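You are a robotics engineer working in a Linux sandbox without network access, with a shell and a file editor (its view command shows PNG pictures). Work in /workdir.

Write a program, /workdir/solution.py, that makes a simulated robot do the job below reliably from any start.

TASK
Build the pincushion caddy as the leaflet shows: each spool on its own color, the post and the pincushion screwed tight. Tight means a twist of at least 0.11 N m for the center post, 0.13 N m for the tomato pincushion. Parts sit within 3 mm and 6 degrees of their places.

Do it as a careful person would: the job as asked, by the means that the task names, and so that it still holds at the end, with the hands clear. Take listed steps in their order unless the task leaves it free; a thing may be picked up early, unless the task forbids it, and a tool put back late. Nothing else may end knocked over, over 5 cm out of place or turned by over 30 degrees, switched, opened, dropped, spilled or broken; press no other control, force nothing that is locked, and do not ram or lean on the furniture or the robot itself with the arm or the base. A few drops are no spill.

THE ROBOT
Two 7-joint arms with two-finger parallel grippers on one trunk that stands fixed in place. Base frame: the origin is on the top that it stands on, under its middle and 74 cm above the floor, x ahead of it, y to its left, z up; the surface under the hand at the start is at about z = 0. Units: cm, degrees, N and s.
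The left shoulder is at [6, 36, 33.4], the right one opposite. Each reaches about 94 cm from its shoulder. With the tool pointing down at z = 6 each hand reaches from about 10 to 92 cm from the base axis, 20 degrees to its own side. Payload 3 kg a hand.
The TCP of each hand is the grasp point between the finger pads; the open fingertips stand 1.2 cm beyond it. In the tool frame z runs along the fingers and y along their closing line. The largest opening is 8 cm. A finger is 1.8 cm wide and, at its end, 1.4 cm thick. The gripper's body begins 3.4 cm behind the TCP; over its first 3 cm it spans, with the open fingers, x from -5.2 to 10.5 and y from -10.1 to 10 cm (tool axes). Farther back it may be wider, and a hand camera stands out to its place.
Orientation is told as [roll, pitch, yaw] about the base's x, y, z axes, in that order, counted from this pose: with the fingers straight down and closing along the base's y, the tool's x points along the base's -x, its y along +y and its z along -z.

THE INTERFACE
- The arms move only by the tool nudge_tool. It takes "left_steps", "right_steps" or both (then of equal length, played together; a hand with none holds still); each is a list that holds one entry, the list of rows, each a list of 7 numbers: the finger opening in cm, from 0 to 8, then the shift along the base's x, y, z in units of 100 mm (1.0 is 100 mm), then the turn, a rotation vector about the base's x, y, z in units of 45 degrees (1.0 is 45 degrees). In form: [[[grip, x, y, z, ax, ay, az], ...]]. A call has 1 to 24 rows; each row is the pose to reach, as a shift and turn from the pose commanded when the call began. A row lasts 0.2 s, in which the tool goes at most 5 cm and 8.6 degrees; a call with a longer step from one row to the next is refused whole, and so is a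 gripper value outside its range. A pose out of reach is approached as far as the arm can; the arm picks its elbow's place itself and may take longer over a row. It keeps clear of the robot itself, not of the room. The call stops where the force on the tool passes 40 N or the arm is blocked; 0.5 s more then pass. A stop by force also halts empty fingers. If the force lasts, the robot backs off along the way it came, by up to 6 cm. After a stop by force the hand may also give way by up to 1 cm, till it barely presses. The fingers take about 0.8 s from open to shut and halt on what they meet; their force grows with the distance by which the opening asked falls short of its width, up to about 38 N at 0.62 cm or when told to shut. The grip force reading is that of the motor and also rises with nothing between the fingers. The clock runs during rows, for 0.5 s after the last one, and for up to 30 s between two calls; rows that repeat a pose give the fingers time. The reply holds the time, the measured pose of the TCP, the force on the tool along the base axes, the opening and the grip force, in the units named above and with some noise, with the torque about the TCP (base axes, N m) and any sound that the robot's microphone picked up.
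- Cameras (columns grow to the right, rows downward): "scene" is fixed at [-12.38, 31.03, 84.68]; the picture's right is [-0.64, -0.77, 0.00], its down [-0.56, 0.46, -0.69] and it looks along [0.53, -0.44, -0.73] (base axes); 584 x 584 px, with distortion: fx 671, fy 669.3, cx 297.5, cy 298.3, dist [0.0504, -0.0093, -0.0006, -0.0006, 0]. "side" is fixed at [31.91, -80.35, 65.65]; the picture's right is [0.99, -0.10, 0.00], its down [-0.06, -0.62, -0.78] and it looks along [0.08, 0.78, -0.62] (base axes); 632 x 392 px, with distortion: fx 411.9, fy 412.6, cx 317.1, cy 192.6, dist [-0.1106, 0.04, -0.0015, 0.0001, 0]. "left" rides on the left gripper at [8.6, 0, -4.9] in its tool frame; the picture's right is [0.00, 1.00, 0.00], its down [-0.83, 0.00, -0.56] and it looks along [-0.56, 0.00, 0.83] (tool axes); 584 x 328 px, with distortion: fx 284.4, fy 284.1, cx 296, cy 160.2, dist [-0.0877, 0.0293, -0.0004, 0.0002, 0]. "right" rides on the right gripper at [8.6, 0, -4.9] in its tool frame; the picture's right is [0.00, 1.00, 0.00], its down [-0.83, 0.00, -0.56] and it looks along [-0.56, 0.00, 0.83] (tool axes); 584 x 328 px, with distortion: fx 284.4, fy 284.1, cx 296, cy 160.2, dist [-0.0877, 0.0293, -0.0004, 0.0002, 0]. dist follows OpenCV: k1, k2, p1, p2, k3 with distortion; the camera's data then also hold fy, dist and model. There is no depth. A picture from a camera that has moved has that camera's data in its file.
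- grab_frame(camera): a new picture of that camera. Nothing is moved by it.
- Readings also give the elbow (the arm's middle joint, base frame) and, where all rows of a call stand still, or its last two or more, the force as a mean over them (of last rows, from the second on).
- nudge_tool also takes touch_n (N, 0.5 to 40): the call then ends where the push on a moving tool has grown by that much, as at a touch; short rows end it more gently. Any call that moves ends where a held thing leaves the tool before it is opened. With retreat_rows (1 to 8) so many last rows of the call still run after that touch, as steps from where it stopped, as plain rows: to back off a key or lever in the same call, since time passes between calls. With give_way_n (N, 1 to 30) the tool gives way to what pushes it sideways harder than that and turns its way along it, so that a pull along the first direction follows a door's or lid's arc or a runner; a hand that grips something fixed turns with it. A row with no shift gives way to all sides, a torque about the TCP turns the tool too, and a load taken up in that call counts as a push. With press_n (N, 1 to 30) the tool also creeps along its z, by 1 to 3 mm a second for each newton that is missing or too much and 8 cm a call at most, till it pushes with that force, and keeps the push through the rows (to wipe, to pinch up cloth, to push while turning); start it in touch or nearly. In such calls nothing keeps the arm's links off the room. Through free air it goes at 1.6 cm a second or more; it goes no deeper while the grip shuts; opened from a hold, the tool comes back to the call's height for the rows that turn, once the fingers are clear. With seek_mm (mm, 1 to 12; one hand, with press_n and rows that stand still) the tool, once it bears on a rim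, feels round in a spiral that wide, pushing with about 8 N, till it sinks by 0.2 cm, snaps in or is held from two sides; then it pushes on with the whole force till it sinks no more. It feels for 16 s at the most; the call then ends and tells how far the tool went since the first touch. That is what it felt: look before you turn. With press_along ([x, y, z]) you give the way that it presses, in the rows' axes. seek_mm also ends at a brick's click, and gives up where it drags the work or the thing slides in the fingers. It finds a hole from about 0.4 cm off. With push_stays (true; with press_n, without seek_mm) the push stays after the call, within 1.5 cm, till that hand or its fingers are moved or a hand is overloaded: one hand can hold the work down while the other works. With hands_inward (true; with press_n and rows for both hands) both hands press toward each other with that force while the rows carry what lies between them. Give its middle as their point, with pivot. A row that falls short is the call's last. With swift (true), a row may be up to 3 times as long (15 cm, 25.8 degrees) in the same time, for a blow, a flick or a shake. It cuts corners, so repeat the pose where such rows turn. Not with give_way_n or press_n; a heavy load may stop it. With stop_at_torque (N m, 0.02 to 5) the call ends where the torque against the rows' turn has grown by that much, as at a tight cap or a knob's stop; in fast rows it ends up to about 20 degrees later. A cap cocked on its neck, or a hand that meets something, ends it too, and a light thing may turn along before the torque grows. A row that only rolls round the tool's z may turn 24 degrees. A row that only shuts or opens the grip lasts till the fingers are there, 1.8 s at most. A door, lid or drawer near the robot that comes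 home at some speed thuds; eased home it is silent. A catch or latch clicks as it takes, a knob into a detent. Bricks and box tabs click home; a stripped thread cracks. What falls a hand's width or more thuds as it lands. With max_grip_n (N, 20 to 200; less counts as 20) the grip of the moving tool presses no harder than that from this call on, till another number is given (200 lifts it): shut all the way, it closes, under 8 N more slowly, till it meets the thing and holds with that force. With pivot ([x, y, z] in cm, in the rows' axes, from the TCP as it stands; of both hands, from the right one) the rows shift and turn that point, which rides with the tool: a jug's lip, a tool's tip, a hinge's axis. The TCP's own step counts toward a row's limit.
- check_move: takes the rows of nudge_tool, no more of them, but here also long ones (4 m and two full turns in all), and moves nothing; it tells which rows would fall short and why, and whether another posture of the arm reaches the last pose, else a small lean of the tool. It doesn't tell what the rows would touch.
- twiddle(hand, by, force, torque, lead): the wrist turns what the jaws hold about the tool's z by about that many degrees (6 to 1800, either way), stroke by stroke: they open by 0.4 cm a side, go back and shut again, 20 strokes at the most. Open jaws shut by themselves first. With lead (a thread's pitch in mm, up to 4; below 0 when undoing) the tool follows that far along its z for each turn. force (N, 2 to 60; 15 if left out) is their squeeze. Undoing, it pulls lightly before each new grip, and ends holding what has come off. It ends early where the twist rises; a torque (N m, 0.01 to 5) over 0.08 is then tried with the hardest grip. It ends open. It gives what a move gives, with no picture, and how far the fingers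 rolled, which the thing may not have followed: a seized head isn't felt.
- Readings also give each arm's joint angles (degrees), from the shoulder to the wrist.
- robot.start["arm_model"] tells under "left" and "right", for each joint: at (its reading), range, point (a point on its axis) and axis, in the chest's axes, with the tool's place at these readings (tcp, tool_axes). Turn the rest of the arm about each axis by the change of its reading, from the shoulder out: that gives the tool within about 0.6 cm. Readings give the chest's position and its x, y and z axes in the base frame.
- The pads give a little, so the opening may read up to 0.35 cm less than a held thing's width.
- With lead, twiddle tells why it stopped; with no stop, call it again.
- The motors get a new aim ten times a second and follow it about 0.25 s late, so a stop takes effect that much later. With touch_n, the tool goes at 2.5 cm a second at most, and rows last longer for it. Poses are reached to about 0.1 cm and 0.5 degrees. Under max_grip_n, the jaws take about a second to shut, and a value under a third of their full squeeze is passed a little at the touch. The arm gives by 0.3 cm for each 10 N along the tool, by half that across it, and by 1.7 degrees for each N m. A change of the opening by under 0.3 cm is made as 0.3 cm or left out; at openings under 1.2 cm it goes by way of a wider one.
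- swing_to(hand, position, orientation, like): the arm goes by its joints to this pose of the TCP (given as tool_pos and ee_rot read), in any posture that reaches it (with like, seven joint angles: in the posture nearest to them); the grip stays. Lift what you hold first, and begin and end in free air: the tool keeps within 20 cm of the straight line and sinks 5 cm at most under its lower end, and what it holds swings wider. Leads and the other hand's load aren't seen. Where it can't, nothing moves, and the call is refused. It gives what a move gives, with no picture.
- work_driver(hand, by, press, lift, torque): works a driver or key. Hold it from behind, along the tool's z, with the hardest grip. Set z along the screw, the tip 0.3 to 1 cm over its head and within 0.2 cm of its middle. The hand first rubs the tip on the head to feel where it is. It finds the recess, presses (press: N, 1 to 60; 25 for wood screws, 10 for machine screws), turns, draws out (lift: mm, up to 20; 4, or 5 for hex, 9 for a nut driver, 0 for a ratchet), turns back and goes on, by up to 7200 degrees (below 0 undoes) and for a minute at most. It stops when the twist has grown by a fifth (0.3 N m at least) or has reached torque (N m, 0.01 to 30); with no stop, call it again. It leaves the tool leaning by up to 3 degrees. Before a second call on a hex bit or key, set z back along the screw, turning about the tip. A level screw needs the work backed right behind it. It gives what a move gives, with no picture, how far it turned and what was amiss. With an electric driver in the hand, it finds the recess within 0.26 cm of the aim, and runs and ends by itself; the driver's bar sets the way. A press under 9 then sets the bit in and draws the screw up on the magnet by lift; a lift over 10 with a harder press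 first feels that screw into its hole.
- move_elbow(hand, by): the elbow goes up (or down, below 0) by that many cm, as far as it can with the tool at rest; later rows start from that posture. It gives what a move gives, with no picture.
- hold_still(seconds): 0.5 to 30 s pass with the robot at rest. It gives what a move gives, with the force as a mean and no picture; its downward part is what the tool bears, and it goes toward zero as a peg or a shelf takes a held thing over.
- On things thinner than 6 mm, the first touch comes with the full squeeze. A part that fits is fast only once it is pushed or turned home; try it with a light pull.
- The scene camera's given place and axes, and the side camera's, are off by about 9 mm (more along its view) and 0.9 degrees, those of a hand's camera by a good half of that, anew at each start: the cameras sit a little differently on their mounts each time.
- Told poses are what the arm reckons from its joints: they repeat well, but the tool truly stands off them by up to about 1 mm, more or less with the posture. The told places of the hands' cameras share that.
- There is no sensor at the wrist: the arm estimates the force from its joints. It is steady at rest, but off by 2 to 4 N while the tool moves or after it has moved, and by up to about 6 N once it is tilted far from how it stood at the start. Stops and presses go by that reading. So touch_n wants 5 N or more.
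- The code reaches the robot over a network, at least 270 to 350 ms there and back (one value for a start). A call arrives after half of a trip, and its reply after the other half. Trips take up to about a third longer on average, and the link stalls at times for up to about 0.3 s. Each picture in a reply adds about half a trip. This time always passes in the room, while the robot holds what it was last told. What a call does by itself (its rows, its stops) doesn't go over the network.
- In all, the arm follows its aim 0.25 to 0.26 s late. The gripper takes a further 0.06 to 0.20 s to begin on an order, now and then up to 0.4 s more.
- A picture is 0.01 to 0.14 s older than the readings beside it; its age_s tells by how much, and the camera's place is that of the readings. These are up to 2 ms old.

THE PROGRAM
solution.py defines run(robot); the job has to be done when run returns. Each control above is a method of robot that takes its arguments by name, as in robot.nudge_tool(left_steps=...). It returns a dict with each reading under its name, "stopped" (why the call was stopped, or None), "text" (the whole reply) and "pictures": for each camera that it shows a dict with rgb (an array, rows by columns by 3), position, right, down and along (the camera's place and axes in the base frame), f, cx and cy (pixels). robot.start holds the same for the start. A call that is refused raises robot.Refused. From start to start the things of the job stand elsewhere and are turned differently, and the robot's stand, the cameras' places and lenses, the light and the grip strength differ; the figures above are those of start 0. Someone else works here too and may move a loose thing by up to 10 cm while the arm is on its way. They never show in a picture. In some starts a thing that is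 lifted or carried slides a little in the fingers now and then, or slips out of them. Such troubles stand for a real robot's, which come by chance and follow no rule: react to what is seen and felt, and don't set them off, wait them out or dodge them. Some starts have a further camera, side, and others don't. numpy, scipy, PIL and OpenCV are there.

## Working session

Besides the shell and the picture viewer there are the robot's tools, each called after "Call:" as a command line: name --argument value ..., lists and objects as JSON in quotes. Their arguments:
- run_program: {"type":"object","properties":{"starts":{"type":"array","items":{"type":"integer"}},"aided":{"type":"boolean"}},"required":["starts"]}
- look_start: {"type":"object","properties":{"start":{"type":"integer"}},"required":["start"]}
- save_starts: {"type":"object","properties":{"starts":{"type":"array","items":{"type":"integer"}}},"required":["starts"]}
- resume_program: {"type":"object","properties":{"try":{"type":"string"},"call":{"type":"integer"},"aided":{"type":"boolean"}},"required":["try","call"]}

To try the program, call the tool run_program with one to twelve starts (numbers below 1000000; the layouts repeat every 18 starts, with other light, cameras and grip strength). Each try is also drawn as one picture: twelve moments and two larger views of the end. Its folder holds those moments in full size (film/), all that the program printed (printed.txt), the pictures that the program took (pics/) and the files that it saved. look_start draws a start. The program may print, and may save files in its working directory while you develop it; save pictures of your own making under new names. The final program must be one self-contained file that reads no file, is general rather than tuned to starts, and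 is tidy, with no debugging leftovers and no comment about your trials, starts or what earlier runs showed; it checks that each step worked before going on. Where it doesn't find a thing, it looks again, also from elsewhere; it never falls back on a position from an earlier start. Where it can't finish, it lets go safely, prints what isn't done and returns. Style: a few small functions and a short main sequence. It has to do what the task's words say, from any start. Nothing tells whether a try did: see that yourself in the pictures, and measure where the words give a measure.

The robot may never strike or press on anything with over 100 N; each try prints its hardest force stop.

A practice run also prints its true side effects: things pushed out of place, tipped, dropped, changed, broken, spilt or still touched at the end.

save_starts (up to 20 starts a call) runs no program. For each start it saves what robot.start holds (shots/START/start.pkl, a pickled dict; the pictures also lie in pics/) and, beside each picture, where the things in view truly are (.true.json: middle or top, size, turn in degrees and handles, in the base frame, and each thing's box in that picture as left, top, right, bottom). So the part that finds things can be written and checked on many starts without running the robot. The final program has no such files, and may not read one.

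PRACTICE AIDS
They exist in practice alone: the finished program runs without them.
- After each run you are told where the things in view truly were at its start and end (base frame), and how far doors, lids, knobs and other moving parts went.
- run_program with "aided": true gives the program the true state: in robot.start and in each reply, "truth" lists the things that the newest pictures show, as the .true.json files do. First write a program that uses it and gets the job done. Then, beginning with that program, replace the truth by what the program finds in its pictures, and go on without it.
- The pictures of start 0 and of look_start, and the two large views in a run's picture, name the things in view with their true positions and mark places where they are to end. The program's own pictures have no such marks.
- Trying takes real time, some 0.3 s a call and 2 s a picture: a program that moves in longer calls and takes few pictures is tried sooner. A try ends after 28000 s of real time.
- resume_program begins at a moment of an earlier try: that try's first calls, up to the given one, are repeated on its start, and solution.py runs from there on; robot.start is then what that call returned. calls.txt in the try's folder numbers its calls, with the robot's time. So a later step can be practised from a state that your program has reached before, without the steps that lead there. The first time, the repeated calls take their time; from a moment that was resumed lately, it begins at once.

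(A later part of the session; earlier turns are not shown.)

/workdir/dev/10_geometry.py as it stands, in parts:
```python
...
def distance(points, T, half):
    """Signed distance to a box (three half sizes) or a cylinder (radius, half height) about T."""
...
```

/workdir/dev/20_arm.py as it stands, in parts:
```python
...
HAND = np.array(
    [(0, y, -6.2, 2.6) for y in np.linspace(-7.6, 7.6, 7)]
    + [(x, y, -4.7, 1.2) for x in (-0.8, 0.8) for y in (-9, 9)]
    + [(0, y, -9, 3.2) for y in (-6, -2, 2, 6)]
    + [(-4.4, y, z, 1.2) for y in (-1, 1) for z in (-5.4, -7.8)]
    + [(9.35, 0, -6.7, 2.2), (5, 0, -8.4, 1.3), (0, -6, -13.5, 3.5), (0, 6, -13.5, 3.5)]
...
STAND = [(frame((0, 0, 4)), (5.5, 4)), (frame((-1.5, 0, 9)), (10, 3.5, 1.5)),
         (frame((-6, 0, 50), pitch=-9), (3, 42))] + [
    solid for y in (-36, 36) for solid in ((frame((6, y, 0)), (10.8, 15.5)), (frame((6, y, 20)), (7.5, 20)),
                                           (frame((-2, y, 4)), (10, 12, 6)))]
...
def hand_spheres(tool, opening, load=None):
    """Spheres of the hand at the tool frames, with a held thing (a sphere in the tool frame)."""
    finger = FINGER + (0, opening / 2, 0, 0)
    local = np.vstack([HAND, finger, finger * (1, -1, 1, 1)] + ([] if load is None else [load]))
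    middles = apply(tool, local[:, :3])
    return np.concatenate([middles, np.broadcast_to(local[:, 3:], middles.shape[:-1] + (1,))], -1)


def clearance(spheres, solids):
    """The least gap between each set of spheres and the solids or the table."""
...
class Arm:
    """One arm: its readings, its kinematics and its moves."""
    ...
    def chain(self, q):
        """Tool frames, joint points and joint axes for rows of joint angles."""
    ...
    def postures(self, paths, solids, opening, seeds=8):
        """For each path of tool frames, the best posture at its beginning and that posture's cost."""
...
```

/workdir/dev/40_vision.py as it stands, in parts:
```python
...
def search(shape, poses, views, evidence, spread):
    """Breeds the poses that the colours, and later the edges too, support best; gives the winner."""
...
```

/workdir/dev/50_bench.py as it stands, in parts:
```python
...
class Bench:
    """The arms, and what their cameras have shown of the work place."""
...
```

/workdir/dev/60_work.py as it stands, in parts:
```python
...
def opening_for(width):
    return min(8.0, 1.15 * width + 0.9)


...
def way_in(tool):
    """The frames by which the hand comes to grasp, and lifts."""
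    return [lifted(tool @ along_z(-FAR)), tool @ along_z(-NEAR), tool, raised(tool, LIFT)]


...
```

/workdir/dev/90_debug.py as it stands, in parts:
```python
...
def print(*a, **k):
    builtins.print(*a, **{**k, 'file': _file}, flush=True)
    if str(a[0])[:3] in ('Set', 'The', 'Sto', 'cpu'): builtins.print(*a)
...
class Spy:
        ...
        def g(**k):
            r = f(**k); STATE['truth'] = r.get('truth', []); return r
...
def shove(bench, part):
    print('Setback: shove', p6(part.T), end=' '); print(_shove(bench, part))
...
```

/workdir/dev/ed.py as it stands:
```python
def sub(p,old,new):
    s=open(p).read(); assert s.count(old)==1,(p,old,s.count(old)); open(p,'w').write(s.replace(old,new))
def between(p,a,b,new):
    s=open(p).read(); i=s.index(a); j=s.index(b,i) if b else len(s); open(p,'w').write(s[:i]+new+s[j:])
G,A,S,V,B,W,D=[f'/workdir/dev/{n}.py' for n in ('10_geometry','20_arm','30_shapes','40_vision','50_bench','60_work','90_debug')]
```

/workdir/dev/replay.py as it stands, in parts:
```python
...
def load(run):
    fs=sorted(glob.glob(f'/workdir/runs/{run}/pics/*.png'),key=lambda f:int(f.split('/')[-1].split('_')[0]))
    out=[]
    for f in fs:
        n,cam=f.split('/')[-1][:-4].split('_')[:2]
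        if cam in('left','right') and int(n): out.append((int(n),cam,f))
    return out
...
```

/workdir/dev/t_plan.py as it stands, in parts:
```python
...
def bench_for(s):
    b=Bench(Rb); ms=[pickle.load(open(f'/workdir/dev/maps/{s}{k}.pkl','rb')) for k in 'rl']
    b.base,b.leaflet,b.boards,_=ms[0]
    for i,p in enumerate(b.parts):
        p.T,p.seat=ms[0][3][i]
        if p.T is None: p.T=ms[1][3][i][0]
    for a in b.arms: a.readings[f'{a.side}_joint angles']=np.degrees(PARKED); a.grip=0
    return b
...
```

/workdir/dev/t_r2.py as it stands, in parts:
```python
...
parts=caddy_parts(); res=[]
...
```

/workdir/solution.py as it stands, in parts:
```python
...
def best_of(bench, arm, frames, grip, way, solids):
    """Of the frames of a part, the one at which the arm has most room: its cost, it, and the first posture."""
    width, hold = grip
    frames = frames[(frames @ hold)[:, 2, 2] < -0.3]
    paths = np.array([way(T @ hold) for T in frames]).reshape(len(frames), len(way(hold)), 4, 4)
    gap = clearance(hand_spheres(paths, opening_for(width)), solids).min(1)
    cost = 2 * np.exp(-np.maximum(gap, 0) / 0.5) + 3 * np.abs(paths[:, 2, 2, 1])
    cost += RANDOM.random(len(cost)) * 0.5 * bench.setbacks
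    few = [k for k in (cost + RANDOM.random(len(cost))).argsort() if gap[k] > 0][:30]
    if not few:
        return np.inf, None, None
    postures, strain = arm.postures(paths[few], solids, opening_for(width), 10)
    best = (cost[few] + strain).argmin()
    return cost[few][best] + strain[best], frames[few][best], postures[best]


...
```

```bash
cd /workdir && ls dev/maps | tr '\n' ' '; head -50 dev/t_mc2.py; echo ------; grep -l "check_move" dev/*.py; sed -n 1,60p dev/exp7.py | cut -c1-200
```

```text
0l.pkl 0r.pkl 14l.pkl 14r.pkl 1l.pkl 1r.pkl 22l.pkl 22r.pkl 25l.pkl 25r.pkl 26l.pkl 26r.pkl 27l.pkl 27r.pkl 28l.pkl 28r.pkl 29l.pkl 29r.pkl 2l.pkl 2r.pkl 30l.pkl 30r.pkl 31l.pkl 31r.pkl 33l.pkl 33r.pkl 34l.pkl 34r.pkl 35l.pkl 35r.pkl 37l.pkl 37r.pkl 3l.pkl 3r.pkl 5l.pkl 5r.pkl 6l.pkl 6r.pkl import sys; sys.path.insert(0,'/workdir/dev')
import t_plan
from t_plan import *
R=[r for k in (1,2,3,4) for r in pickle.load(open(f'/tmp/mc{k}.pkl','rb')) if r[4] is None]
b=bench_for(25); T=b.parts[0].T; T=aligned(T,T[:3,2]*(1,1,0)); T[2,3]=1.39; R.append((25,0,90,T,None,None))
b=bench_for(28); T=b.parts[0].T; T=aligned(T,T[:3,2]*(1,1,0)); T[2,3]=1.09; R.append((28,0,90,T,None,None))
for xy,z in (((35,12),1),((20,-18),1),((42,-4),0.3),((25,-38),0)): R.append((28,6,180,frame((*xy,2.17+z),0,180),None,None))
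Bench.travel=lambda *a: None
Arm.fingers=lambda *a: None
def go(a,g,**k): OUT.append(f'{a.side[0]}{g[:3,3].round()}'); return 0
Arm.go=go
for n,(s,k,tilt,T,ok,base) in enumerate(R):
    if n%2!=int(sys.argv[1]) or tilt!=180: continue
    b=bench_for(s); p=b.parts[k]
    for i,q in enumerate(b.parts):
        q.done=i<k
        if i>k: q.T=None
    p.T=T; OUT.clear(); t0=time.time()
    try: install(b,p)
    except Setback as e: OUT.append('FAIL')
    print(p.name[:4],tilt,T[:3,3],T[:2,2],*[o for o in OUT if o[0]!='i' and o[:2]!='sc'],round(time.time()-t0),flush=True)
------
dev/exp6.py
dev/exp7.py


def run(robot):
    import re, pickle
    b = Bench(robot); L, R = b.arms
    for each in b.arms:
        each.grip = 5.0
        each.go(raised(each.tool, 42 - each.tool[2, 3]), 3); each.go(frame((42 - each.tool[0, 3], 0, 0)) @ each.tool, 3)
    solids = [(frame((60, 0, 0)), (14, 100, 28))] + OVER_PARTS
    L.swing(PARKED, solids); LOGS = []
    # the right hand, leaning toward its target, comes in level at a low height; only check_move goes low
    for name, target, dirs in (('other', (6, 36), (0, -30, -60, -85)), ('own', (6, -36), (0, 40, 80)), ('mast', (0, 0), (0, -50, 50))):
        for a in dirs:
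            for lean, roll in ((0, 0), (0, 90), (25, 0), (25, 180), (25, 90), (25, 45), (50, 0), (50, 180)):
                if name == 'own' and lean < 25: continue
                out = frame(yaw=a)[:3, 0]
                def pose(r, z): return frame(np.r_[target, z] + r * out, a, lean) @ frame(yaw=roll) @ DOWN
                r0 = {'other': 26, 'own': 28, 'mast': 24}[name]
                q, c = R.postures(np.array([[pose(r0, 15), pose(r0, 3), pose(r0 - 3, 3)]]), [], 5.0, 16) if lean < 50 or roll == 0 or 1 else 0
                if not np.isfinite(c[0]): continue
                try: R.swing(q[0], solids)
                except Setback as e: print(name, a, lean, roll, e); continue
                here = R.tool
                for z in (2.5, 7):
                    ps = [pose(r, z) for r in np.linspace(r0, r0 - 19, 24)]
                    r = robot.check_move(right_steps=[[[5.0, *((p - here)[:3, 3] / 10), 0, 0, 0] for p in ps]])
                    qq = R.joints[None]; Q = []
                    for p in [raised(here, -k) for k in (3, 6, 9)] + ps:
                        qq, ok = R.solve(p[None], qq, 15); Q.append(np.r_[qq[0], ok[0]])
                    LOGS.append((name, a, lean, roll, z, r['text'], np.array(Q[3:]), np.array(ps), L.joints))
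    pickle.dump(LOGS, open('log.pkl', 'wb')); print(len(LOGS))
```

```bash
cd /workdir && grep -n "blue s" runs/036_start125/debug.txt | head -20 | cut -c1-140; awk '$2>830 && $2<935' runs/036_start125/calls.txt | tr '\n' ';'; python3 - <<'E'
import pickle,numpy as np
np.set_printoptions(suppress=True,precision=2)
s=pickle.load(open('/workdir/shots/13/start.pkl','rb'))
m=s['arm_model']['left']; print(m['range']); print(np.array(m['point'])); print(m['at'])
E
```

```text
4:  [3 61s] map blue s [16.07 28.39  1.5 ] tilt 90.0 0.70/0.73  
12:  [10 147s] map blue s [16.   28.41  1.54] tilt 90.0 0.70/0.65 0.70/0.66  
37:  [28 454s] map blue s [16.02 28.36  1.5 ] tilt 90.0 0.63/0.63 0.72/0.71  
48:  [36 526s] map blue s [16.02 28.37  1.61] tilt 90.0 0.77/0.66 0.79/0.70  
92:  [64 838s] find blue s [15.96 28.48  1.5 ] tilt 90.0 0.64/0.78 0.54/0.80 err [-0.2   0.17 -0.08]/90 moved [-0.12 -0.01  0.12]
95:Setback: there was no way to take hold of the blue spool.
98:  [67 903s] map blue s [16.08 28.43  1.5 ] tilt 90.0 0.73/0.74 0.75/0.71  
99:  [68 932s] find blue s [15.93 28.4   1.5 ] tilt 90.0 0.62/0.78 0.67/0.81 err [-0.14  0.23 -0.08]/90 moved [-0.05  0.15  0.01]
103:  [71 985s] map blue s [16.06 28.38  1.53] tilt 90.0 0.72/0.73 0.73/0.72  
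104:  [72 1011s] find blue s [16.   28.44  1.5 ] tilt 90.0 0.69/0.77 0.70/0.78 err [-0.15  0.15 -0.09]/90 moved [-0.08  0.03  0.04]
107:Setback: there was no way to take hold of the blue spool.
110:  [75 1060s] map blue s [16.08 28.43  1.52] tilt 90.0 0.76/0.74 0.74/0.73  
111:  [76 1087s] find blue s [15.93 28.43  1.5 ] tilt 90.0 0.60/0.77 0.63/0.79 err [-0.17  0.22 -0.08]/90 moved [-0.07  0.13  0.03]
114:Setback: there was no way to take hold of the blue spool.
117:  [79 1136s] map blue s [16.09 28.4   1.5 ] tilt 90.0 0.70/0.71 0.71/0.72  
118:  [80 1163s] find blue s [15.91 28.44  1.5 ] tilt 90.0 0.62/0.78 0.65/0.74 err [-0.19  0.23 -0.08]/90 moved [-0.12  0.13  0.01]
122:  [83 1221s] map blue s [16.06 28.39  1.56] tilt 90.0 0.73/0.76 0.74/0.78  
123:  [84 1248s] find blue s [15.92 28.44  1.5 ] tilt 90.0 0.60/0.81 0.69/0.77 err [-0.19  0.22 -0.08]/90 moved [-0.11  0.09  0.07]
126:Setback: there was no way to take hold of the blue spool.
129:  [87 1298s] map blue s [16.03 28.38  1.53] tilt 90.0 0.66/0.66 0.69/0.70  
352 830.7 s swing_to;353 832.4 s swing_to;354 833.6 s hold_still;355 834.0 s grab_frame;356 837.2 s nudge_tool;357 838.5 s nudge_tool;358 869.7 s nudge_tool;359 872.7 s swing_to;360 875.6 s swing_to;361 877.9 s swing_to;362 880.1 s swing_to;363 882.4 s swing_to;364 884.4 s nudge_tool;365 885.5 s nudge_tool;366 888.6 s swing_to;367 890.4 s swing_to;368 893.4 s swing_to;369 894.7 s hold_still;370 895.0 s grab_frame;371 897.8 s swing_to;372 899.1 s hold_still;373 899.4 s grab_frame;374 901.5 s swing_to;375 902.8 s hold_still;376 903.0 s grab_frame;377 919.3 s nudge_tool;378 920.6 s nudge_tool;379 921.9 s nudge_tool;380 923.1 s nudge_tool;381 925.9 s swing_to;382 928.8 s swing_to;383 930.8 s swing_to;384 932.1 s hold_still;385 932.4 s grab_frame;[[-164.0, 164.0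], [-99.0, 99.0], [-164.0, 164.0], [6.0, 174.0], [-164.0, 164.0], [-33.0, 179.0], [-209.0, 119.0]]
[[ 6.   36.    0.  ]
 [ 6.   36.    0.  ]
 [10.58 35.47 31.26]
 [18.6  33.95 30.06]
 [55.25 26.9  17.83]
 [55.25 26.9  17.83]
 [63.89 25.21  7.13]]
[6.58, 8.4, 4.15, 111.9, -0.7, 59.71, 11.05]
```

```bash
cd /workdir && cat > dev/t_17.py <<'E'
import sys; sys.path.insert(0,'/workdir/dev')
import t_plan
from t_plan import *
np.set_printoptions(precision=2)
e=[e for e in pickle.load(open('/workdir/runs/036_start125/log.pkl','rb')) if e['n']==89][0]
b=bench_for(35); p=b.parts[4]
for i,q in enumerate(b.parts): q.done=i<4
p.T=e['T']; print(p.T)
solids=b.solids(p)
if __name__=='__main__':
  for k,(w,hold) in enumerate(p.grips):
    frames=p.T@p.turns; frames=frames[(frames@hold)[:,2,2]<-0.3]
    if not len(frames): continue
    paths=np.array([way_in(T@hold) for T in frames])
    sp=hand_spheres(paths,opening_for(w))
    gap=clearance(sp,solids).min(1); gs=clearance(sp,solids+STAND).min(1)
    out=f'{k} lean {np.degrees(np.arctan2(-hold[0,2],-hold[2,2])):.0f} h {hold[2,3]:.1f} n {len(frames)} free {(gap>0).sum()} stand {(gs>0).sum()} best {gs.max():.2f}'
    ok=gs>-1.5
    ok&=gap>0
    for arm in b.arms if ok.any() else ():
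        S0=list(STAND); STAND[:]=[(T,np.array(h)-1.5) for T,h in S0]
        q,c=arm.postures(paths[ok],solids,opening_for(w),20); STAND[:]=S0
        f=np.isfinite(c); out+=f' | {arm.side} {f.sum()}/{ok.sum()}'+(f' bestgap {gs[ok][f].max():.2f} cost {c.min():.1f}' if f.any() else '')
    print(out,flush=True)
  def travel(self,arm,q,*a): print(arm.side,'posture',np.degrees(q).round(),arm.chain(q[None])[0][0][:3,2:].T)
  Bench.travel=travel; Arm.fingers=lambda *a: None
  def go(a,g,**k): print('  go',g[:3,3],g[:3,2],g[:3,1]); return 0
  Arm.go=go
  for _ in range(3): shove(b,p)
E
cd dev; OMP_NUM_THREADS=1 OPENBLAS_NUM_THREADS=1 python3 t_17.py
```

```text
[[ 0.03 -0.15 -0.99 15.92]
 [-0.21  0.96 -0.15 28.47]
 [ 0.98  0.22  0.    1.5 ]
 [ 0.    0.    0.    1.  ]]
1 lean -45 h 1.6 n 52 free 12 stand 1 best 0.01 | left 2/4 bestgap 0.01 cost 2.4 | right 4/4 bestgap 0.01 cost 1.2
2 lean -55 h 1.5 n 56 free 12 stand 0 best -0.04 | left 0/2 | right 2/2 bestgap -0.04 cost 1.1
3 lean 60 h 1.4 n 56 free 6 stand 0 best -0.11
4 lean -90 h 0.0 n 60 free 16 stand 0 best -2.17
5 lean -90 h 0.0 n 60 free 0 stand 0 best -1.33
6 lean -90 h 0.0 n 60 free 38 stand 0 best -0.71 | left 2/3 bestgap -0.76 cost 1.6 | right 3/3 bestgap -0.76 cost 2.3
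7 lean 90 h 0.7 n 60 free 20 stand 0 best -1.73
8 lean 90 h -1.2 n 60 free 20 stand 0 best -1.53
9 lean -90 h 0.7 n 60 free 20 stand 0 best -1.73
10 lean -90 h -1.2 n 60 free 20 stand 0 best -1.53
11 lean 105 h 0.5 n 56 free 16 stand 0 best -1.95
12 lean 105 h -1.5 n 56 free 16 stand 0 best -0.87 | left 0/1 | right 1/1 bestgap -1.24 cost 1.2
13 lean -105 h 0.5 n 56 free 16 stand 0 best -1.95
14 lean -105 h -1.5 n 56 free 16 stand 0 best -0.87 | left 0/3 | right 3/3 bestgap -1.24 cost 1.2
15 lean 75 h 0.9 n 56 free 16 stand 0 best -1.24
16 lean 75 h -1.0 n 56 free 16 stand 0 best -2.02
17 lean -75 h 0.9 n 56 free 16 stand 0 best -1.24
18 lean -75 h -1.0 n 56 free 16 stand 0 best -2.02
19 lean 120 h 0.3 n 56 free 16 stand 0 best -1.43
20 lean 120 h -1.6 n 56 free 16 stand 1 best 0.06 | left 0/3 | right 3/3 bestgap 0.06 cost 1.1
21 lean -120 h 0.3 n 56 free 8 stand 0 best -1.43
22 lean -120 h -1.6 n 56 free 16 stand 2 best 0.04 | left 0/8 | right 6/8 bestgap 0.04 cost 1.3
23 lean -60 h 1.1 n 56 free 16 stand 0 best -0.28 | left 0/3 | right 3/3 bestgap -0.42 cost 1.1
24 lean -60 h -0.8 n 56 free 16 stand 0 best -1.67
25 lean 135 h 0.1 n 52 free 12 stand 0 best -1.22 | left 0/3 | right 3/3 bestgap -1.36 cost 1.3
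26 lean 135 h -1.8 n 52 free 9 stand 2 best 0.12 | left 2/3 bestgap 0.12 cost 2.6 | right 3/3 bestgap 0.12 cost 1.3
27 lean -135 h 0.1 n 52 free 0 stand 0 best -2.39
28 lean -135 h -1.8 n 52 free 0 stand 0 best -2.39
29 lean -45 h 1.3 n 52 free 12 stand 0 best -0.23 | left 2/4 bestgap -0.23 cost 2.3 | right 4/4 bestgap -0.23 cost 1.0
30 lean -45 h -0.7 n 52 free 12 stand 0 best -1.55
31 lean -90 h 0.0 n 60 free 39 stand 0 best -0.45 | left 2/4 bestgap -0.52 cost 1.5 | right 4/4 bestgap -0.52 cost 2.1
left posture [ -83.  -89.    3.  170.    9.  119. -199.] [[ 0.05 -0.35 -0.94]
 [10.48 41.88 33.98]]
  go [16.78 32.65  5.9 ] [-0. -0. -1.] [ 0.64 -0.77  0.  ]
  go [16.78 32.65  2.4 ] [-0. -0. -1.] [ 0.64 -0.77  0.  ]
  go [15.37 25.79  2.4 ] [-0. -0. -1.] [ 0.64 -0.77  0.  ]
left posture [ 47.  18.  17. 167. -42.  50.   9.] [[ 0.13  0.75 -0.64]
 [15.44 25.74  2.4 ]]
  go [16.19 29.99  4.65] [ 0.13  0.75 -0.64] [ 0.98 -0.17  0.  ]
  go [16.66 32.63  2.4 ] [ 0.13  0.75 -0.64] [ 0.98 -0.17  0.  ]
  go [15.44 25.74  2.4 ] [ 0.13  0.75 -0.64] [ 0.98 -0.17  0.  ]
left posture [-120.  -30. -104.  170. -128.   48. -199.] [[ -0.19  -0.48  -0.86]
 [-18.87  20.11   5.14]]
  go [16.45 32.51  5.69] [-0.32 -0.12 -0.94] [ 0.34 -0.94  0.  ]
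  go [15.33 32.1   2.4 ] [-0.32 -0.12 -0.94] [ 0.34 -0.94  0.  ]
  go [16.45 25.19  2.4 ] [-0.32 -0.12 -0.94] [ 0.34 -0.94  0.  ]
```

```bash
cd /workdir && python3 - <<'E'
import sys; sys.path.insert(0,'dev')
from ed import *
sub(W,'''    if not few:
        return np.inf, None, None
    postures, strain = arm.postures(paths[few], solids, opening_for(width), 10)
    best = (cost[few] + strain).argmin()
    return cost[few][best] + strain[best], frames[few][best], postures[best]
''','''    postures, strain = arm.postures(paths[few], solids, opening_for(width), 10) if few else ((), np.inf)
    if np.isinf(strain).all():
        return np.inf, None, None
    best = (cost[few] + strain).argmin()
    return cost[few][best] + strain[best], frames[few][best], postures[best]
''')
E
grep -l "check_move" runs/*/solution.py; ls runs/*/log.pkl | head -8; cat dev/t_spheres.py | head -40
```

```text
runs/003_start0/solution.py
runs/023_start9/solution.py
runs/025_start9/solution.py
runs/004_start13/log.pkl
runs/015_start14/log.pkl
runs/016_start0/log.pkl
runs/016_start1/log.pkl
runs/016_start2/log.pkl
runs/016_start3/log.pkl
runs/016_start5/log.pkl
runs/016_start6/log.pkl
import sys,pickle; sys.path.insert(0,'/workdir/dev')
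from camlib import proj
exec(open('/workdir/dev/10_geometry.py').read()+open('/workdir/dev/20_arm.py').read())
class R: start=pickle.load(open('/workdir/shots/13/start.pkl','rb'))
arms={s:Arm(R,s,R.start) for s in('left','right')}
log=pickle.load(open('/workdir/runs/004_start13/log.pkl','rb'))
ims=[]
for e in log:
    if e['tag'] in('park','arm'):
        p=e['pic']; im=p['rgb'][:,:,::-1].copy()
        for s,a in arms.items():
            t,l=a.links(e['q'][s][None])
            for sp in np.vstack([l[0],hand_spheres(t[0],8)]):
                d=(sp[:3]-p['position'])@p['along']
                if d>10:
                    u=proj(p,sp[:3])
                    if np.abs(u).max()<3000: cv2.circle(im,tuple(u.round().astype(int).tolist()),int(sp[3]*p['f']/d),(0,0,255) if s=='left' else (0,200,0),1)
        ims.append(cv2.resize(im,None,fx=420/im.shape[0],fy=420/im.shape[0]))
print([i.shape for i in ims])
rows=[np.hstack(ims[k:k+2]) for k in range(0,len(ims),2)]
cv2.imwrite('/workdir/view/a.png',np.vstack([rows[0],rows[1],rows[2],rows[3]]))
sel=[e for e in log if e['tag'] in ('over','tomato','spoolly','post','spoolup')]
ims=[e['pic']['rgb'][:,:,::-1] for e in sel][:15]
cv2.imwrite('/workdir/view/b.png',np.vstack([np.hstack(ims[k:k+3]) for k in range(0,15,3)]))
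```

```bash
cd /workdir && cat > dev/t_keep.py <<'E'
import sys,re; sys.path.insert(0,'/workdir/dev')
from t_plan import *
np.set_printoptions(precision=2)
b=bench_for(35); L,R=b.arms
logs=pickle.load(open('/workdir/runs/025_start9/log.pkl','rb'))
print(len(logs)); print(logs[0][5][:900]); 
for name,a,lean,roll,z,text,Q,ps,lq in logs:
    m=re.search(r'[Rr]ows? (\d+)',text)
    if not m: print(name,a,lean,roll,z,text[:80]); continue
    k=int(m[1])-1
    sp=hand_spheres(ps,5.0); g=np.min([distance(sp[...,:3],T,h) for T,h in STAND],0)-sp[...,3]
    j=g[k].argmin()
    print(name,a,lean,roll,z,'row',k,'gap before/at',g.min(1)[max(k-1,0):k+1],'sphere',j,'finger' if j>=len(HAND) else '',sp[k,j].round(1),re.sub(r'\s+',' ',text[m.start():m.start()+130]))
E
cd dev; OMP_NUM_THREADS=1 python3 t_keep.py | cut -c1-230
```

```text
80
right hand would fall short: row 8, 9, 10, 11, 12, 13, 14, 15, 16, 17, 18, 19, 20, 21, 22, 23, 24 (row 8: the arm would meet the robot's body; short by 0.8 cm and 0.0 degrees; no clear posture reaches the last pose from here)
other 0 0 0 2.5 row 7 gap before/at [-1.31 -2.13] sphere 19  [16.9 36.   9.2  2.2] row 8, 9, 10, 11, 12, 13, 14, 15, 16, 17, 18, 19, 20, 21, 22, 23, 24 (row 8: the arm would meet the robot's body; short by 0.8 cm 
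other 0 0 0 7 row 7 gap before/at [-1.31 -2.13] sphere 19  [16.9 36.  13.7  2.2] row 8, 9, 10, 11, 12, 13, 14, 15, 16, 17, 18, 19, 20, 21, 22, 23, 24 (row 8: the arm would meet the robot's body; short by 0.8 cm 
other 0 0 90 2.5 row 7 gap before/at [ 0.04 -0.78] sphere 6  [18.6 36.   8.7  2.6] row 8, 9, 10, 11, 12, 13, 14, 15, 16, 17, 18, 19, 20, 21, 22, 23, 24 (row 8: the arm would meet the robot's body; short by 0.3 cm 
other 0 0 90 7 row 8 gap before/at [-0.78 -1.61] sphere 6  [17.8 36.  13.2  2.6] row 9, 10, 11, 12, 13, 14, 15, 16, 17, 18, 19, 20, 21, 22, 23, 24 (row 9: the arm would meet the robot's body; short by 1.0 cm and
other 0 25 0 2.5 row 12 gap before/at [-1.73 -2.56] sphere 19  [16.4 36.  12.5  2.2] row 13, 14, 15, 16, 17, 18, 19, 20, 21, 22, 23, 24 (row 13: the arm would meet the robot's body; short by 1.0 cm and 0.0 degrees; 
other 0 25 0 7 row 16 gap before/at [-1.73 -2.56] sphere 19  [13.1 36.  17.   2.2] row 17, 18, 19, 20, 21, 22, 23, 24 (row 17: the arm would meet the other arm; short by 0.9 cm and 0.0 degrees; no clear posture re
other 0 25 180 2.5 row 17 gap before/at [-0.88 -1.7 ] sphere 15  [16.3 37.   9.3  1.2] row 18, 19, 20, 21, 22, 23, 24 (row 18: the arm would meet the robot's body; short by 0.9 cm and 0.0 degrees; no clear posture rea
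other 0 25 180 7 row 17 gap before/at [-0.88 -1.7 ] sphere 15  [16.3 37.  13.8  1.2] row 18, 19, 20, 21, 22, 23, 24 (row 18: the arm would meet the robot's body; short by 0.9 cm and 0.0 degrees; no clear posture rea
other 0 25 90 2.5 row 11 gap before/at [-0.4  -1.23] sphere 10  [16.7 35.2 10.6  1.2] row 12, 13, 14, 15, 16, 17, 18, 19, 20, 21, 22, 23, 24 (row 12: the arm would meet the robot's body; short by 0.5 cm and 0.0 degre
other 0 25 90 7 row 11 gap before/at [-0.4  -1.23] sphere 10  [16.7 35.2 15.1  1.2] row 12, 13, 14, 15, 16, 17, 18, 19, 20, 21, 22, 23, 24 (row 12: the arm would meet the robot's body; short by 0.5 cm and 0.0 degre
other 0 25 45 2.5 row 16 gap before/at [-1.03 -1.72] sphere 10  [14.5 41.8  9.7  1.2] row 17, 18, 19, 20, 21, 22, 23, 24 (row 17: the arm would meet the robot's body; short by 0.6 cm and 0.0 degrees; no clear posture
other 0 25 45 7 row 16 gap before/at [-1.03 -1.72] sphere 10  [14.5 41.8 14.2  1.2] row 17, 18, 19, 20, 21, 22, 23, 24 (row 17: the arm would meet the robot's body; short by 0.6 cm and 0.0 degrees; no clear posture
other -30 0 0 2.5 row 6 gap before/at [-0.48 -1.31] sphere 19  [16.1 30.2  9.2  2.2] row 7, 8, 9, 10, 11, 12, 13, 14, 15, 16, 17, 18, 19, 20, 21, 22, 23, 24 (row 7: the arm would meet the robot's body; short by 0.3 
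other -30 0 0 7 row 6 gap before/at [-0.48 -1.31] sphere 19  [16.1 30.2 13.7  2.2] row 7, 8, 9, 10, 11, 12, 13, 14, 15, 16, 17, 18, 19, 20, 21, 22, 23, 24 (row 7: the arm would meet the robot's body; short by 0.3 
other -30 0 90 2.5 row 7 gap before/at [ 0.04 -0.78] sphere 6  [16.9 29.7  8.7  2.6] row 8, 9, 10, 11, 12, 13, 14, 15, 16, 17, 18, 19, 20, 21, 22, 23, 24 (row 8: the arm would meet the robot's body; short by 0.5 cm 
other -30 0 90 7 row 7 gap before/at [ 0.04 -0.78] sphere 6  [16.9 29.7 13.2  2.6] row 8, 9, 10, 11, 12, 13, 14, 15, 16, 17, 18, 19, 20, 21, 22, 23, 24 (row 8: the arm would meet the robot's body; short by 0.4 cm 
other -30 25 0 2.5 row 11 gap before/at [-0.9  -1.73] sphere 19  [15.8 30.4 12.5  2.2] row 12, 13, 14, 15, 16, 17, 18, 19, 20, 21, 22, 23, 24 (row 12: the arm would meet the robot's body; short by 0.4 cm and 0.0 degre
other -30 25 0 7 row 16 gap before/at [-1.73 -2.56] sphere 19  [12.2 32.4 17.   2.2] row 17, 18, 19, 20, 21, 22, 23, 24 (row 17: the arm would meet the other arm; short by 1.0 cm and 0.0 degrees; no clear posture re
other -30 25 180 2.5 row 16 gap before/at [-0.05 -0.88] sphere 15  [16.1 31.3  9.3  1.2] row 17, 18, 19, 20, 21, 22, 23, 24 (row 17: the arm would meet the robot's body; short by 0.3 cm and 0.0 degrees; no clear posture
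other -30 25 180 7 row 16 gap before/at [-0.05 -0.88] sphere 15  [16.1 31.3 13.8  1.2] row 17, 18, 19, 20, 21, 22, 23, 24 (row 17: the arm would meet the robot's body; short by 0.4 cm and 0.0 degrees; no clear posture
other -30 25 90 2.5 row 11 gap before/at [-0.4  -1.23] sphere 10  [14.9 29.9 10.6  1.2] row 12, 13, 14, 15, 16, 17, 18, 19, 20, 21, 22, 23, 24 (row 12: the arm would meet the robot's body; short by 0.7 cm and 0.0 degre
other -30 25 90 7 row 11 gap before/at [-0.4  -1.23] sphere 10  [14.9 29.9 15.1  1.2] row 12, 13, 14, 15, 16, 17, 18, 19, 20, 21, 22, 23, 24 (row 12: the arm would meet the robot's body; short by 0.6 cm and 0.0 degre
other -30 25 45 2.5 row 16 gap before/at [-1.03 -1.72] sphere 10  [16.3 36.8  9.7  1.2] row 17, 18, 19, 20, 21, 22, 23, 24 (row 17: the arm would meet the robot's body; short by 1.0 cm and 0.0 degrees; no clear posture
other -30 25 45 7 row 16 gap before/at [-1.03 -1.72] sphere 10  [16.3 36.8 14.2  1.2] row 17, 18, 19, 20, 21, 22, 23, 24 (row 17: the arm would meet the robot's body; short by 1.0 cm and 0.0 degrees; no clear posture
other -30 50 0 2.5 row 17 gap before/at [-1.09 -1.92] sphere 19  [15.6 30.5 14.   2.2] row 18, 19, 20, 21, 22, 23, 24 (row 18: the arm would meet the robot's body; short by 0.7 cm and 0.0 degrees; no clear posture rea
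other -30 50 0 7 row 18 gap before/at [ 0.37 -0.42] sphere 28 finger [16.7 33.6  6.9  0.6] row 19, 20, 21, 22, 23, 24 (row 19: the arm would meet the robot's body; short by 0.4 cm and 0.0 degrees; no clear posture reaches
other -60 0 0 2.5 row 6 gap before/at [-0.48 -1.31] sphere 19  [11.8 25.9  9.2  2.2] row 7, 8, 9, 10, 11, 12, 13, 14, 15, 16, 17, 18, 19, 20, 21, 22, 23, 24 (row 7: the arm would meet the robot's body; short by 0.3 
other -60 0 0 7 row 6 gap before/at [-0.48 -1.31] sphere 19  [11.8 25.9 13.7  2.2] row 7, 8, 9, 10, 11, 12, 13, 14, 15, 16, 17, 18, 19, 20, 21, 22, 23, 24 (row 7: the arm would meet the robot's body; short by 0.3 
other -60 0 90 2.5 row 7 gap before/at [ 0.04 -0.78] sphere 6  [12.3 25.1  8.7  2.6] row 8, 9, 10, 11, 12, 13, 14, 15, 16, 17, 18, 19, 20, 21, 22, 23, 24 (row 8: the arm would meet the robot's body; short by 0.6 cm 
other -60 0 90 7 row 7 gap before/at [ 0.04 -0.78] sphere 6  [12.3 25.1 13.2  2.6] row 8, 9, 10, 11, 12, 13, 14, 15, 16, 17, 18, 19, 20, 21, 22, 23, 24 (row 8: the arm would meet the robot's body; short by 0.5 cm 
other -60 25 0 2.5 row 11 gap before/at [-0.9  -1.73] sphere 19  [11.6 26.2 12.5  2.2] row 12, 13, 14, 15, 16, 17, 18, 19, 20, 21, 22, 23, 24 (row 12: the arm would meet the robot's body; short by 0.5 cm and 0.0 degre
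other -60 25 0 7 row 15 gap before/at [-0.91 -1.73] sphere 19  [10.  29.1 17.   2.2] row 16, 17, 18, 19, 20, 21, 22, 23, 24 (row 16: the arm would meet the other arm; short by 0.6 cm and 0.0 degrees; no clear postur
other -60 25 180 2.5 row 16 gap before/at [-0.05 -0.88] sphere 15  [12.4 26.9  9.3  1.2] row 17, 18, 19, 20, 21, 22, 23, 24 (row 17: the arm would meet the robot's body; short by 0.4 cm and 0.0 degrees; no clear posture
other -60 25 180 7 row 16 gap before/at [-0.05 -0.88] sphere 15  [12.4 26.9 13.8  1.2] row 17, 18, 19, 20, 21, 22, 23, 24 (row 17: the arm would meet the robot's body; short by 0.4 cm and 0.0 degrees; no clear posture
other -60 25 90 2.5 row 11 gap before/at [-0.4  -1.23] sphere 8  [12.1 27.1 10.6  1.2] row 12, 13, 14, 15, 16, 17, 18, 19, 20, 21, 22, 23, 24 (row 12: the arm would meet the robot's body; short by 0.8 cm and 0.0 degre
other -60 25 90 7 row 11 gap before/at [-0.4  -1.23] sphere 8  [12.1 27.1 15.1  1.2] row 12, 13, 14, 15, 16, 17, 18, 19, 20, 21, 22, 23, 24 (row 12: the arm would meet the robot's body; short by 0.8 cm and 0.0 degre
other -60 25 45 2.5 row 15 gap before/at [-0.46 -1.03] sphere 10  [15.7 30.8  9.7  1.2] row 16, 17, 18, 19, 20, 21, 22, 23, 24 (row 16: the arm would meet the robot's body; short by 0.5 cm and 0.0 degrees; no clear pos
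other -60 25 45 7 row 15 gap before/at [-0.32 -1.03] sphere 10  [15.7 30.8 14.2  1.2] row 16, 17, 18, 19, 20, 21, 22, 23, 24 (row 16: the arm would meet the robot's body; short by 0.5 cm and 0.0 degrees; no clear pos
other -60 50 0 2.5 row 17 gap before/at [-1.09 -1.92] sphere 19  [11.5 26.4 14.   2.2] row 18, 19, 20, 21, 22, 23, 24 (row 18: the arm would meet the robot's body; short by 0.8 cm and 0.0 degrees; no clear posture rea
other -60 50 0 7 row 18 gap before/at [ 0.24 -0.42] sphere 33 finger [ 8.4 25.3  6.9  0.6] row 19, 20, 21, 22, 23, 24 (row 19: the arm would meet the robot's body; short by 0.5 cm and 0.0 degrees; no clear posture reaches
own 0 25 0 2.5 row 14 gap before/at [-1.38 -2.21] sphere 19  [ 16.8 -36.   12.5   2.2] row 15, 16, 17, 18, 19, 20, 21, 22, 23, 24 (row 15: the arm would meet the robot's body; short by 0.7 cm and 0.0 degrees; no clear
own 0 25 0 7 row 15 gap before/at [-0.68 -0.68] sphere 19  [ 16.  -36.   17.    2.2] row 16, 17, 18, 19, 20, 21, 22, 23, 24 (row 16: joint 4 at its end (1 is at the shoulder); short by 1.0 cm and 0.0 degrees; no cle
own 0 25 180 2.5 row 14 gap before/at [3.59 2.76] sphere 15  [ 20.7 -35.    9.3   1.2] row 15, 16, 17, 18, 19, 20, 21, 22, 23, 24 (row 15: joint 4, 7 at its end (1 is at the shoulder); short by 0.8 cm and 0.0 degrees;
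own 0 25 180 7 row 12 gap before/at [5.24 4.41] sphere 15  [ 22.4 -35.   13.8   1.2] row 13, 14, 15, 16, 17, 18, 19, 20, 21, 22, 23, 24 (row 13: joint 4, 7 at its end (1 is at the shoulder); short by 0.6 cm and 0.0 
own 0 25 90 2.5 row 12 gap before/at [ 0.77 -0.06] sphere 10  [ 17.9 -36.8  10.6   1.2] row 13, 14, 15, 16, 17, 18, 19, 20, 21, 22, 23, 24 (row 13: joint 4 at its end (1 is at the shoulder); short by 0.8 cm and 0.0 deg
own 0 25 90 7 row 14 gap before/at [-0.88 -1.64] sphere 8  [ 16.3 -35.2  15.1   1.2] row 15, 16, 17, 18, 19, 20, 21, 22, 23, 24 (row 15: the arm would meet the robot's body; short by 0.9 cm and 0.0 degrees; no clear
own 0 25 45 2.5 row 17 gap before/at [-0.02 -0.73] sphere 10  [ 15.7 -30.2   9.7   1.2] row 18, 19, 20, 21, 22, 23, 24 (row 18: the arm would meet the robot's body; short by 0.3 cm and 0.0 degrees; no clear posture rea
own 0 25 45 7 row 15 gap before/at [1.45 0.71] sphere 10  [ 17.3 -30.2  14.2   1.2] row 16, 17, 18, 19, 20, 21, 22, 23, 24 (row 16: joint 4 at its end (1 is at the shoulder); short by 1.0 cm and 0.0 degrees; no cle
own 0 50 0 2.5 row 19 gap before/at [-0.75 -1.57] sphere 19  [ 17.4 -36.   14.    2.2] row 20, 21, 22, 23, 24 (row 20: the arm would meet the robot's body; short by 0.3 cm and 0.0 degrees; no clear posture reaches the
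own 0 50 0 7 row 21 gap before/at [-0.09 -0.88] sphere 28 finger [ 16.  -32.8   6.9   0.6] row 22, 23, 24 (row 22: the arm would meet the robot's body; short by 0.9 cm and 0.0 degrees; no clear posture reaches the last po
own 40 25 0 2.5 row 13 gap before/at [-0.56 -1.38] sphere 19  [ 14.9 -28.5  12.5   2.2] row 14, 15, 16, 17, 18, 19, 20, 21, 22, 23, 24 (row 14: the arm would meet the robot's body; short by 1.0 cm and 0.0 degrees; no c
own 40 25 0 7 row 15 gap before/at [-0.68 -0.68] sphere 19  [ 13.6 -29.6  17.    2.2] row 16, 17, 18, 19, 20, 21, 22, 23, 24 (row 16: joint 4 at its end (1 is at the shoulder); short by 0.4 cm and 0.0 degrees; no cle
own 40 25 180 2.5 row 14 gap before/at [3.59 2.76] sphere 15  [ 16.6 -25.8   9.3   1.2] row 15, 16, 17, 18, 19, 20, 21, 22, 23, 24 (row 15: joint 4, 7 at its end (1 is at the shoulder); short by 0.8 cm and 0.0 degrees;
own 40 25 180 7 row 12 gap before/at [5.24 4.41] sphere 15  [ 17.9 -24.7  13.8   1.2] row 13, 14, 15, 16, 17, 18, 19, 20, 21, 22, 23, 24 (row 13: joint 4, 7 at its end (1 is at the shoulder); short by 0.6 cm and 0.0 
own 40 25 90 2.5 row 13 gap before/at [-0.06 -0.88] sphere 8  [ 14.  -28.3  10.6   1.2] row 14, 15, 16, 17, 18, 19, 20, 21, 22, 23, 24 (row 14: the arm would meet the robot's body; short by 1.0 cm and 0.0 degrees; no c
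own 40 25 90 7 row 13 gap before/at [-0.06 -0.88] sphere 8  [ 14.  -28.3  15.1   1.2] row 14, 15, 16, 17, 18, 19, 20, 21, 22, 23, 24 (row 14: the arm would meet the robot's body; short by 0.4 cm and 0.0 degrees; no c
own 40 25 45 2.5 row 18 gap before/at [-0.73 -1.43] sphere 10  [  9.  -25.9   9.7   1.2] row 19, 20, 21, 22, 23, 24 (row 19: joint 4 at its end (1 is at the shoulder); short by 1.1 cm and 0.0 degrees; no clear posture r
own 40 25 45 7 row 15 gap before/at [1.45 0.71] sphere 10  [ 10.9 -24.3  14.2   1.2] row 16, 17, 18, 19, 20, 21, 22, 23, 24 (row 16: joint 4 at its end (1 is at the shoulder); short by 0.4 cm and 0.0 degrees; no cle
own 40 50 0 2.5 row 19 gap before/at [-0.75 -1.57] sphere 19  [ 14.8 -28.7  14.    2.2] row 20, 21, 22, 23, 24 (row 20: the arm would meet the robot's body; short by 0.5 cm and 0.0 degrees; no clear posture reaches the
own 40 50 0 7 row 21 gap before/at [-0.09 -0.88] sphere 33 finger [ 15.8 -32.1   6.9   0.6] row 22, 23, 24 (row 22: the arm would meet the robot's body; short by 1.0 cm and 0.0 degrees; no clear posture reaches the last po
mast 0 0 0 2.5 row 13 gap before/at [-3.5 -3.5] sphere 19  [3.9 0.  9.2 2.2] row 14, 15, 16, 17, 18, 19, 20, 21, 22, 23, 24 (row 14: the arm would meet the robot's body; short by 0.8 cm and 0.0 degrees; no c
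mast 0 0 0 7 row 15 gap before/at [-1.91 -2.72] sphere 19  [ 2.3  0.  13.7  2.2] row 16, 17, 18, 19, 20, 21, 22, 23, 24 (row 16: the arm would meet the robot's body; short by 0.4 cm and 0.0 degrees; no clear pos
mast 0 0 90 2.5 row 13 gap before/at [-3.8 -3.8] sphere 6  [5.7 0.  8.7 2.6] row 14, 15, 16, 17, 18, 19, 20, 21, 22, 23, 24 (row 14: the arm would meet the robot's body; short by 0.3 cm and 0.0 degrees; no c
mast 0 0 90 7 row 16 gap before/at [-2.   -2.33] sphere 10  [ 1.8 -0.8 11.7  1.2] row 17, 18, 19, 20, 21, 22, 23, 24 (row 17: the arm would meet the robot's body; short by 0.9 cm and 0.0 degrees; no clear posture
mast 0 25 0 2.5 row 20 gap before/at [-2.51 -3.32] sphere 19  [ 1.8  0.  12.5  2.2] row 21, 22, 23, 24 (row 21: the arm would meet the robot's body; short by 0.7 cm and 0.0 degrees; no clear posture reaches the las
mast 0 25 0 7 row 21 gap before/at [-2.62 -3.44] sphere 19  [ 1.   0.  17.   2.2] row 22, 23, 24 (row 22: the arm would meet the robot's body; short by 0.6 cm and 0.0 degrees; no clear posture reaches the last po
mast 0 25 180 2.5 row 22 gap before/at [-2.45 -2.65] sphere 3  [ 8.4 -0.   8.1  2.6] row 23, 24 (row 23: the arm would meet the robot's body; short by 0.3 cm and 0.0 degrees; no clear posture reaches the last pose f
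mast 0 25 180 7 every row is in reach
mast 0 25 90 2.5 row 18 gap before/at [-2.84 -2.84] sphere 5  [ 7.2  0.  10.3  2.6] row 19, 20, 21, 22, 23, 24 (row 19: the arm would meet the robot's body; short by 0.5 cm and 0.0 degrees; no clear posture reaches
mast 0 25 90 7 row 20 gap before/at [-1.93 -2.27] sphere 10  [ 1.3 -0.8 15.1  1.2] row 21, 22, 23, 24 (row 21: the arm would meet the robot's body; short by 0.6 cm and 0.0 degrees; no clear posture reaches the las
mast 0 25 45 2.5 row 20 gap before/at [-2.52 -2.63] sphere 4  [8.5 1.8 8.9 2.6] row 21, 22, 23, 24 (row 21: the arm would meet the robot's body; short by 0.9 cm and 0.0 degrees; no clear posture reaches the las
mast 0 25 45 7 row 23 gap before/at [-1.63 -1.63] sphere 29 finger [2.9 2.1 8.5 0.6] row 24 (row 24: the arm would meet the robot's body; short by 1.0 cm and 0.0 degrees; no clear posture reaches the last pose from 
mast 0 50 0 2.5 row 23 gap before/at [-0.29 -0.99] sphere 2  [ 9.7 -2.5  6.5  2.6] row 24 (row 24: the arm would meet the robot's body; short by 0.7 cm and 0.0 degrees; no clear posture reaches the last pose from 
mast 0 50 0 7 every row is in reach
mast 50 0 90 2.5 row 14 gap before/at [-2.  -2.4] sphere 6  [3.1 3.7 8.7 2.6] row 15, 16, 17, 18, 19, 20, 21, 22, 23, 24 (row 15: the arm would meet the robot's body; short by 1.0 cm and 0.0 degrees; no clear
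mast 50 0 90 7 row 15 gap before/at [-0.75 -1.55] sphere 10  [ 2.3  1.5 11.7  1.2] row 16, 17, 18, 19, 20, 21, 22, 23, 24 (row 16: the arm would meet the robot's body; short by 0.3 cm and 0.0 degrees; no clear pos
mast 50 25 90 2.5 row 18 gap before/at [-1.41 -1.74] sphere 6  [ 3.1  3.7 11.3  2.6] row 19, 20, 21, 22, 23, 24 (row 19: the arm would meet the robot's body; short by 1.0 cm and 0.0 degrees; no clear posture reaches
mast 50 25 90 7 row 20 gap before/at [-1.73 -2.54] sphere 8  [ 0.2  1.5 15.1  1.2] row 21, 22, 23, 24 (row 21: the arm would meet the robot's body; short by 1.0 cm and 0.0 degrees; no clear posture reaches the las
mast 50 50 0 2.5 row 0 gap before/at [-2.13] sphere 6  [12.7 26.9  6.5  2.6] row 1, 2, 3, 4, 5, 6, 7, 8, 9, 10, 11, 12, 13, 14, 15, 16, 17, 18, 19, 20, 21, 22, 23, 24 (row 1: the arm would meet the robot's b
mast 50 50 0 7 row 0 gap before/at [-2.13] sphere 6  [12.7 26.9 11.   2.6] row 1, 2, 3, 4, 5, 6, 7, 8, 9, 10, 11, 12, 13, 14, 15, 16, 17, 18, 19, 20, 21, 22, 23, 24 (row 1: the arm would meet the robot's b
```

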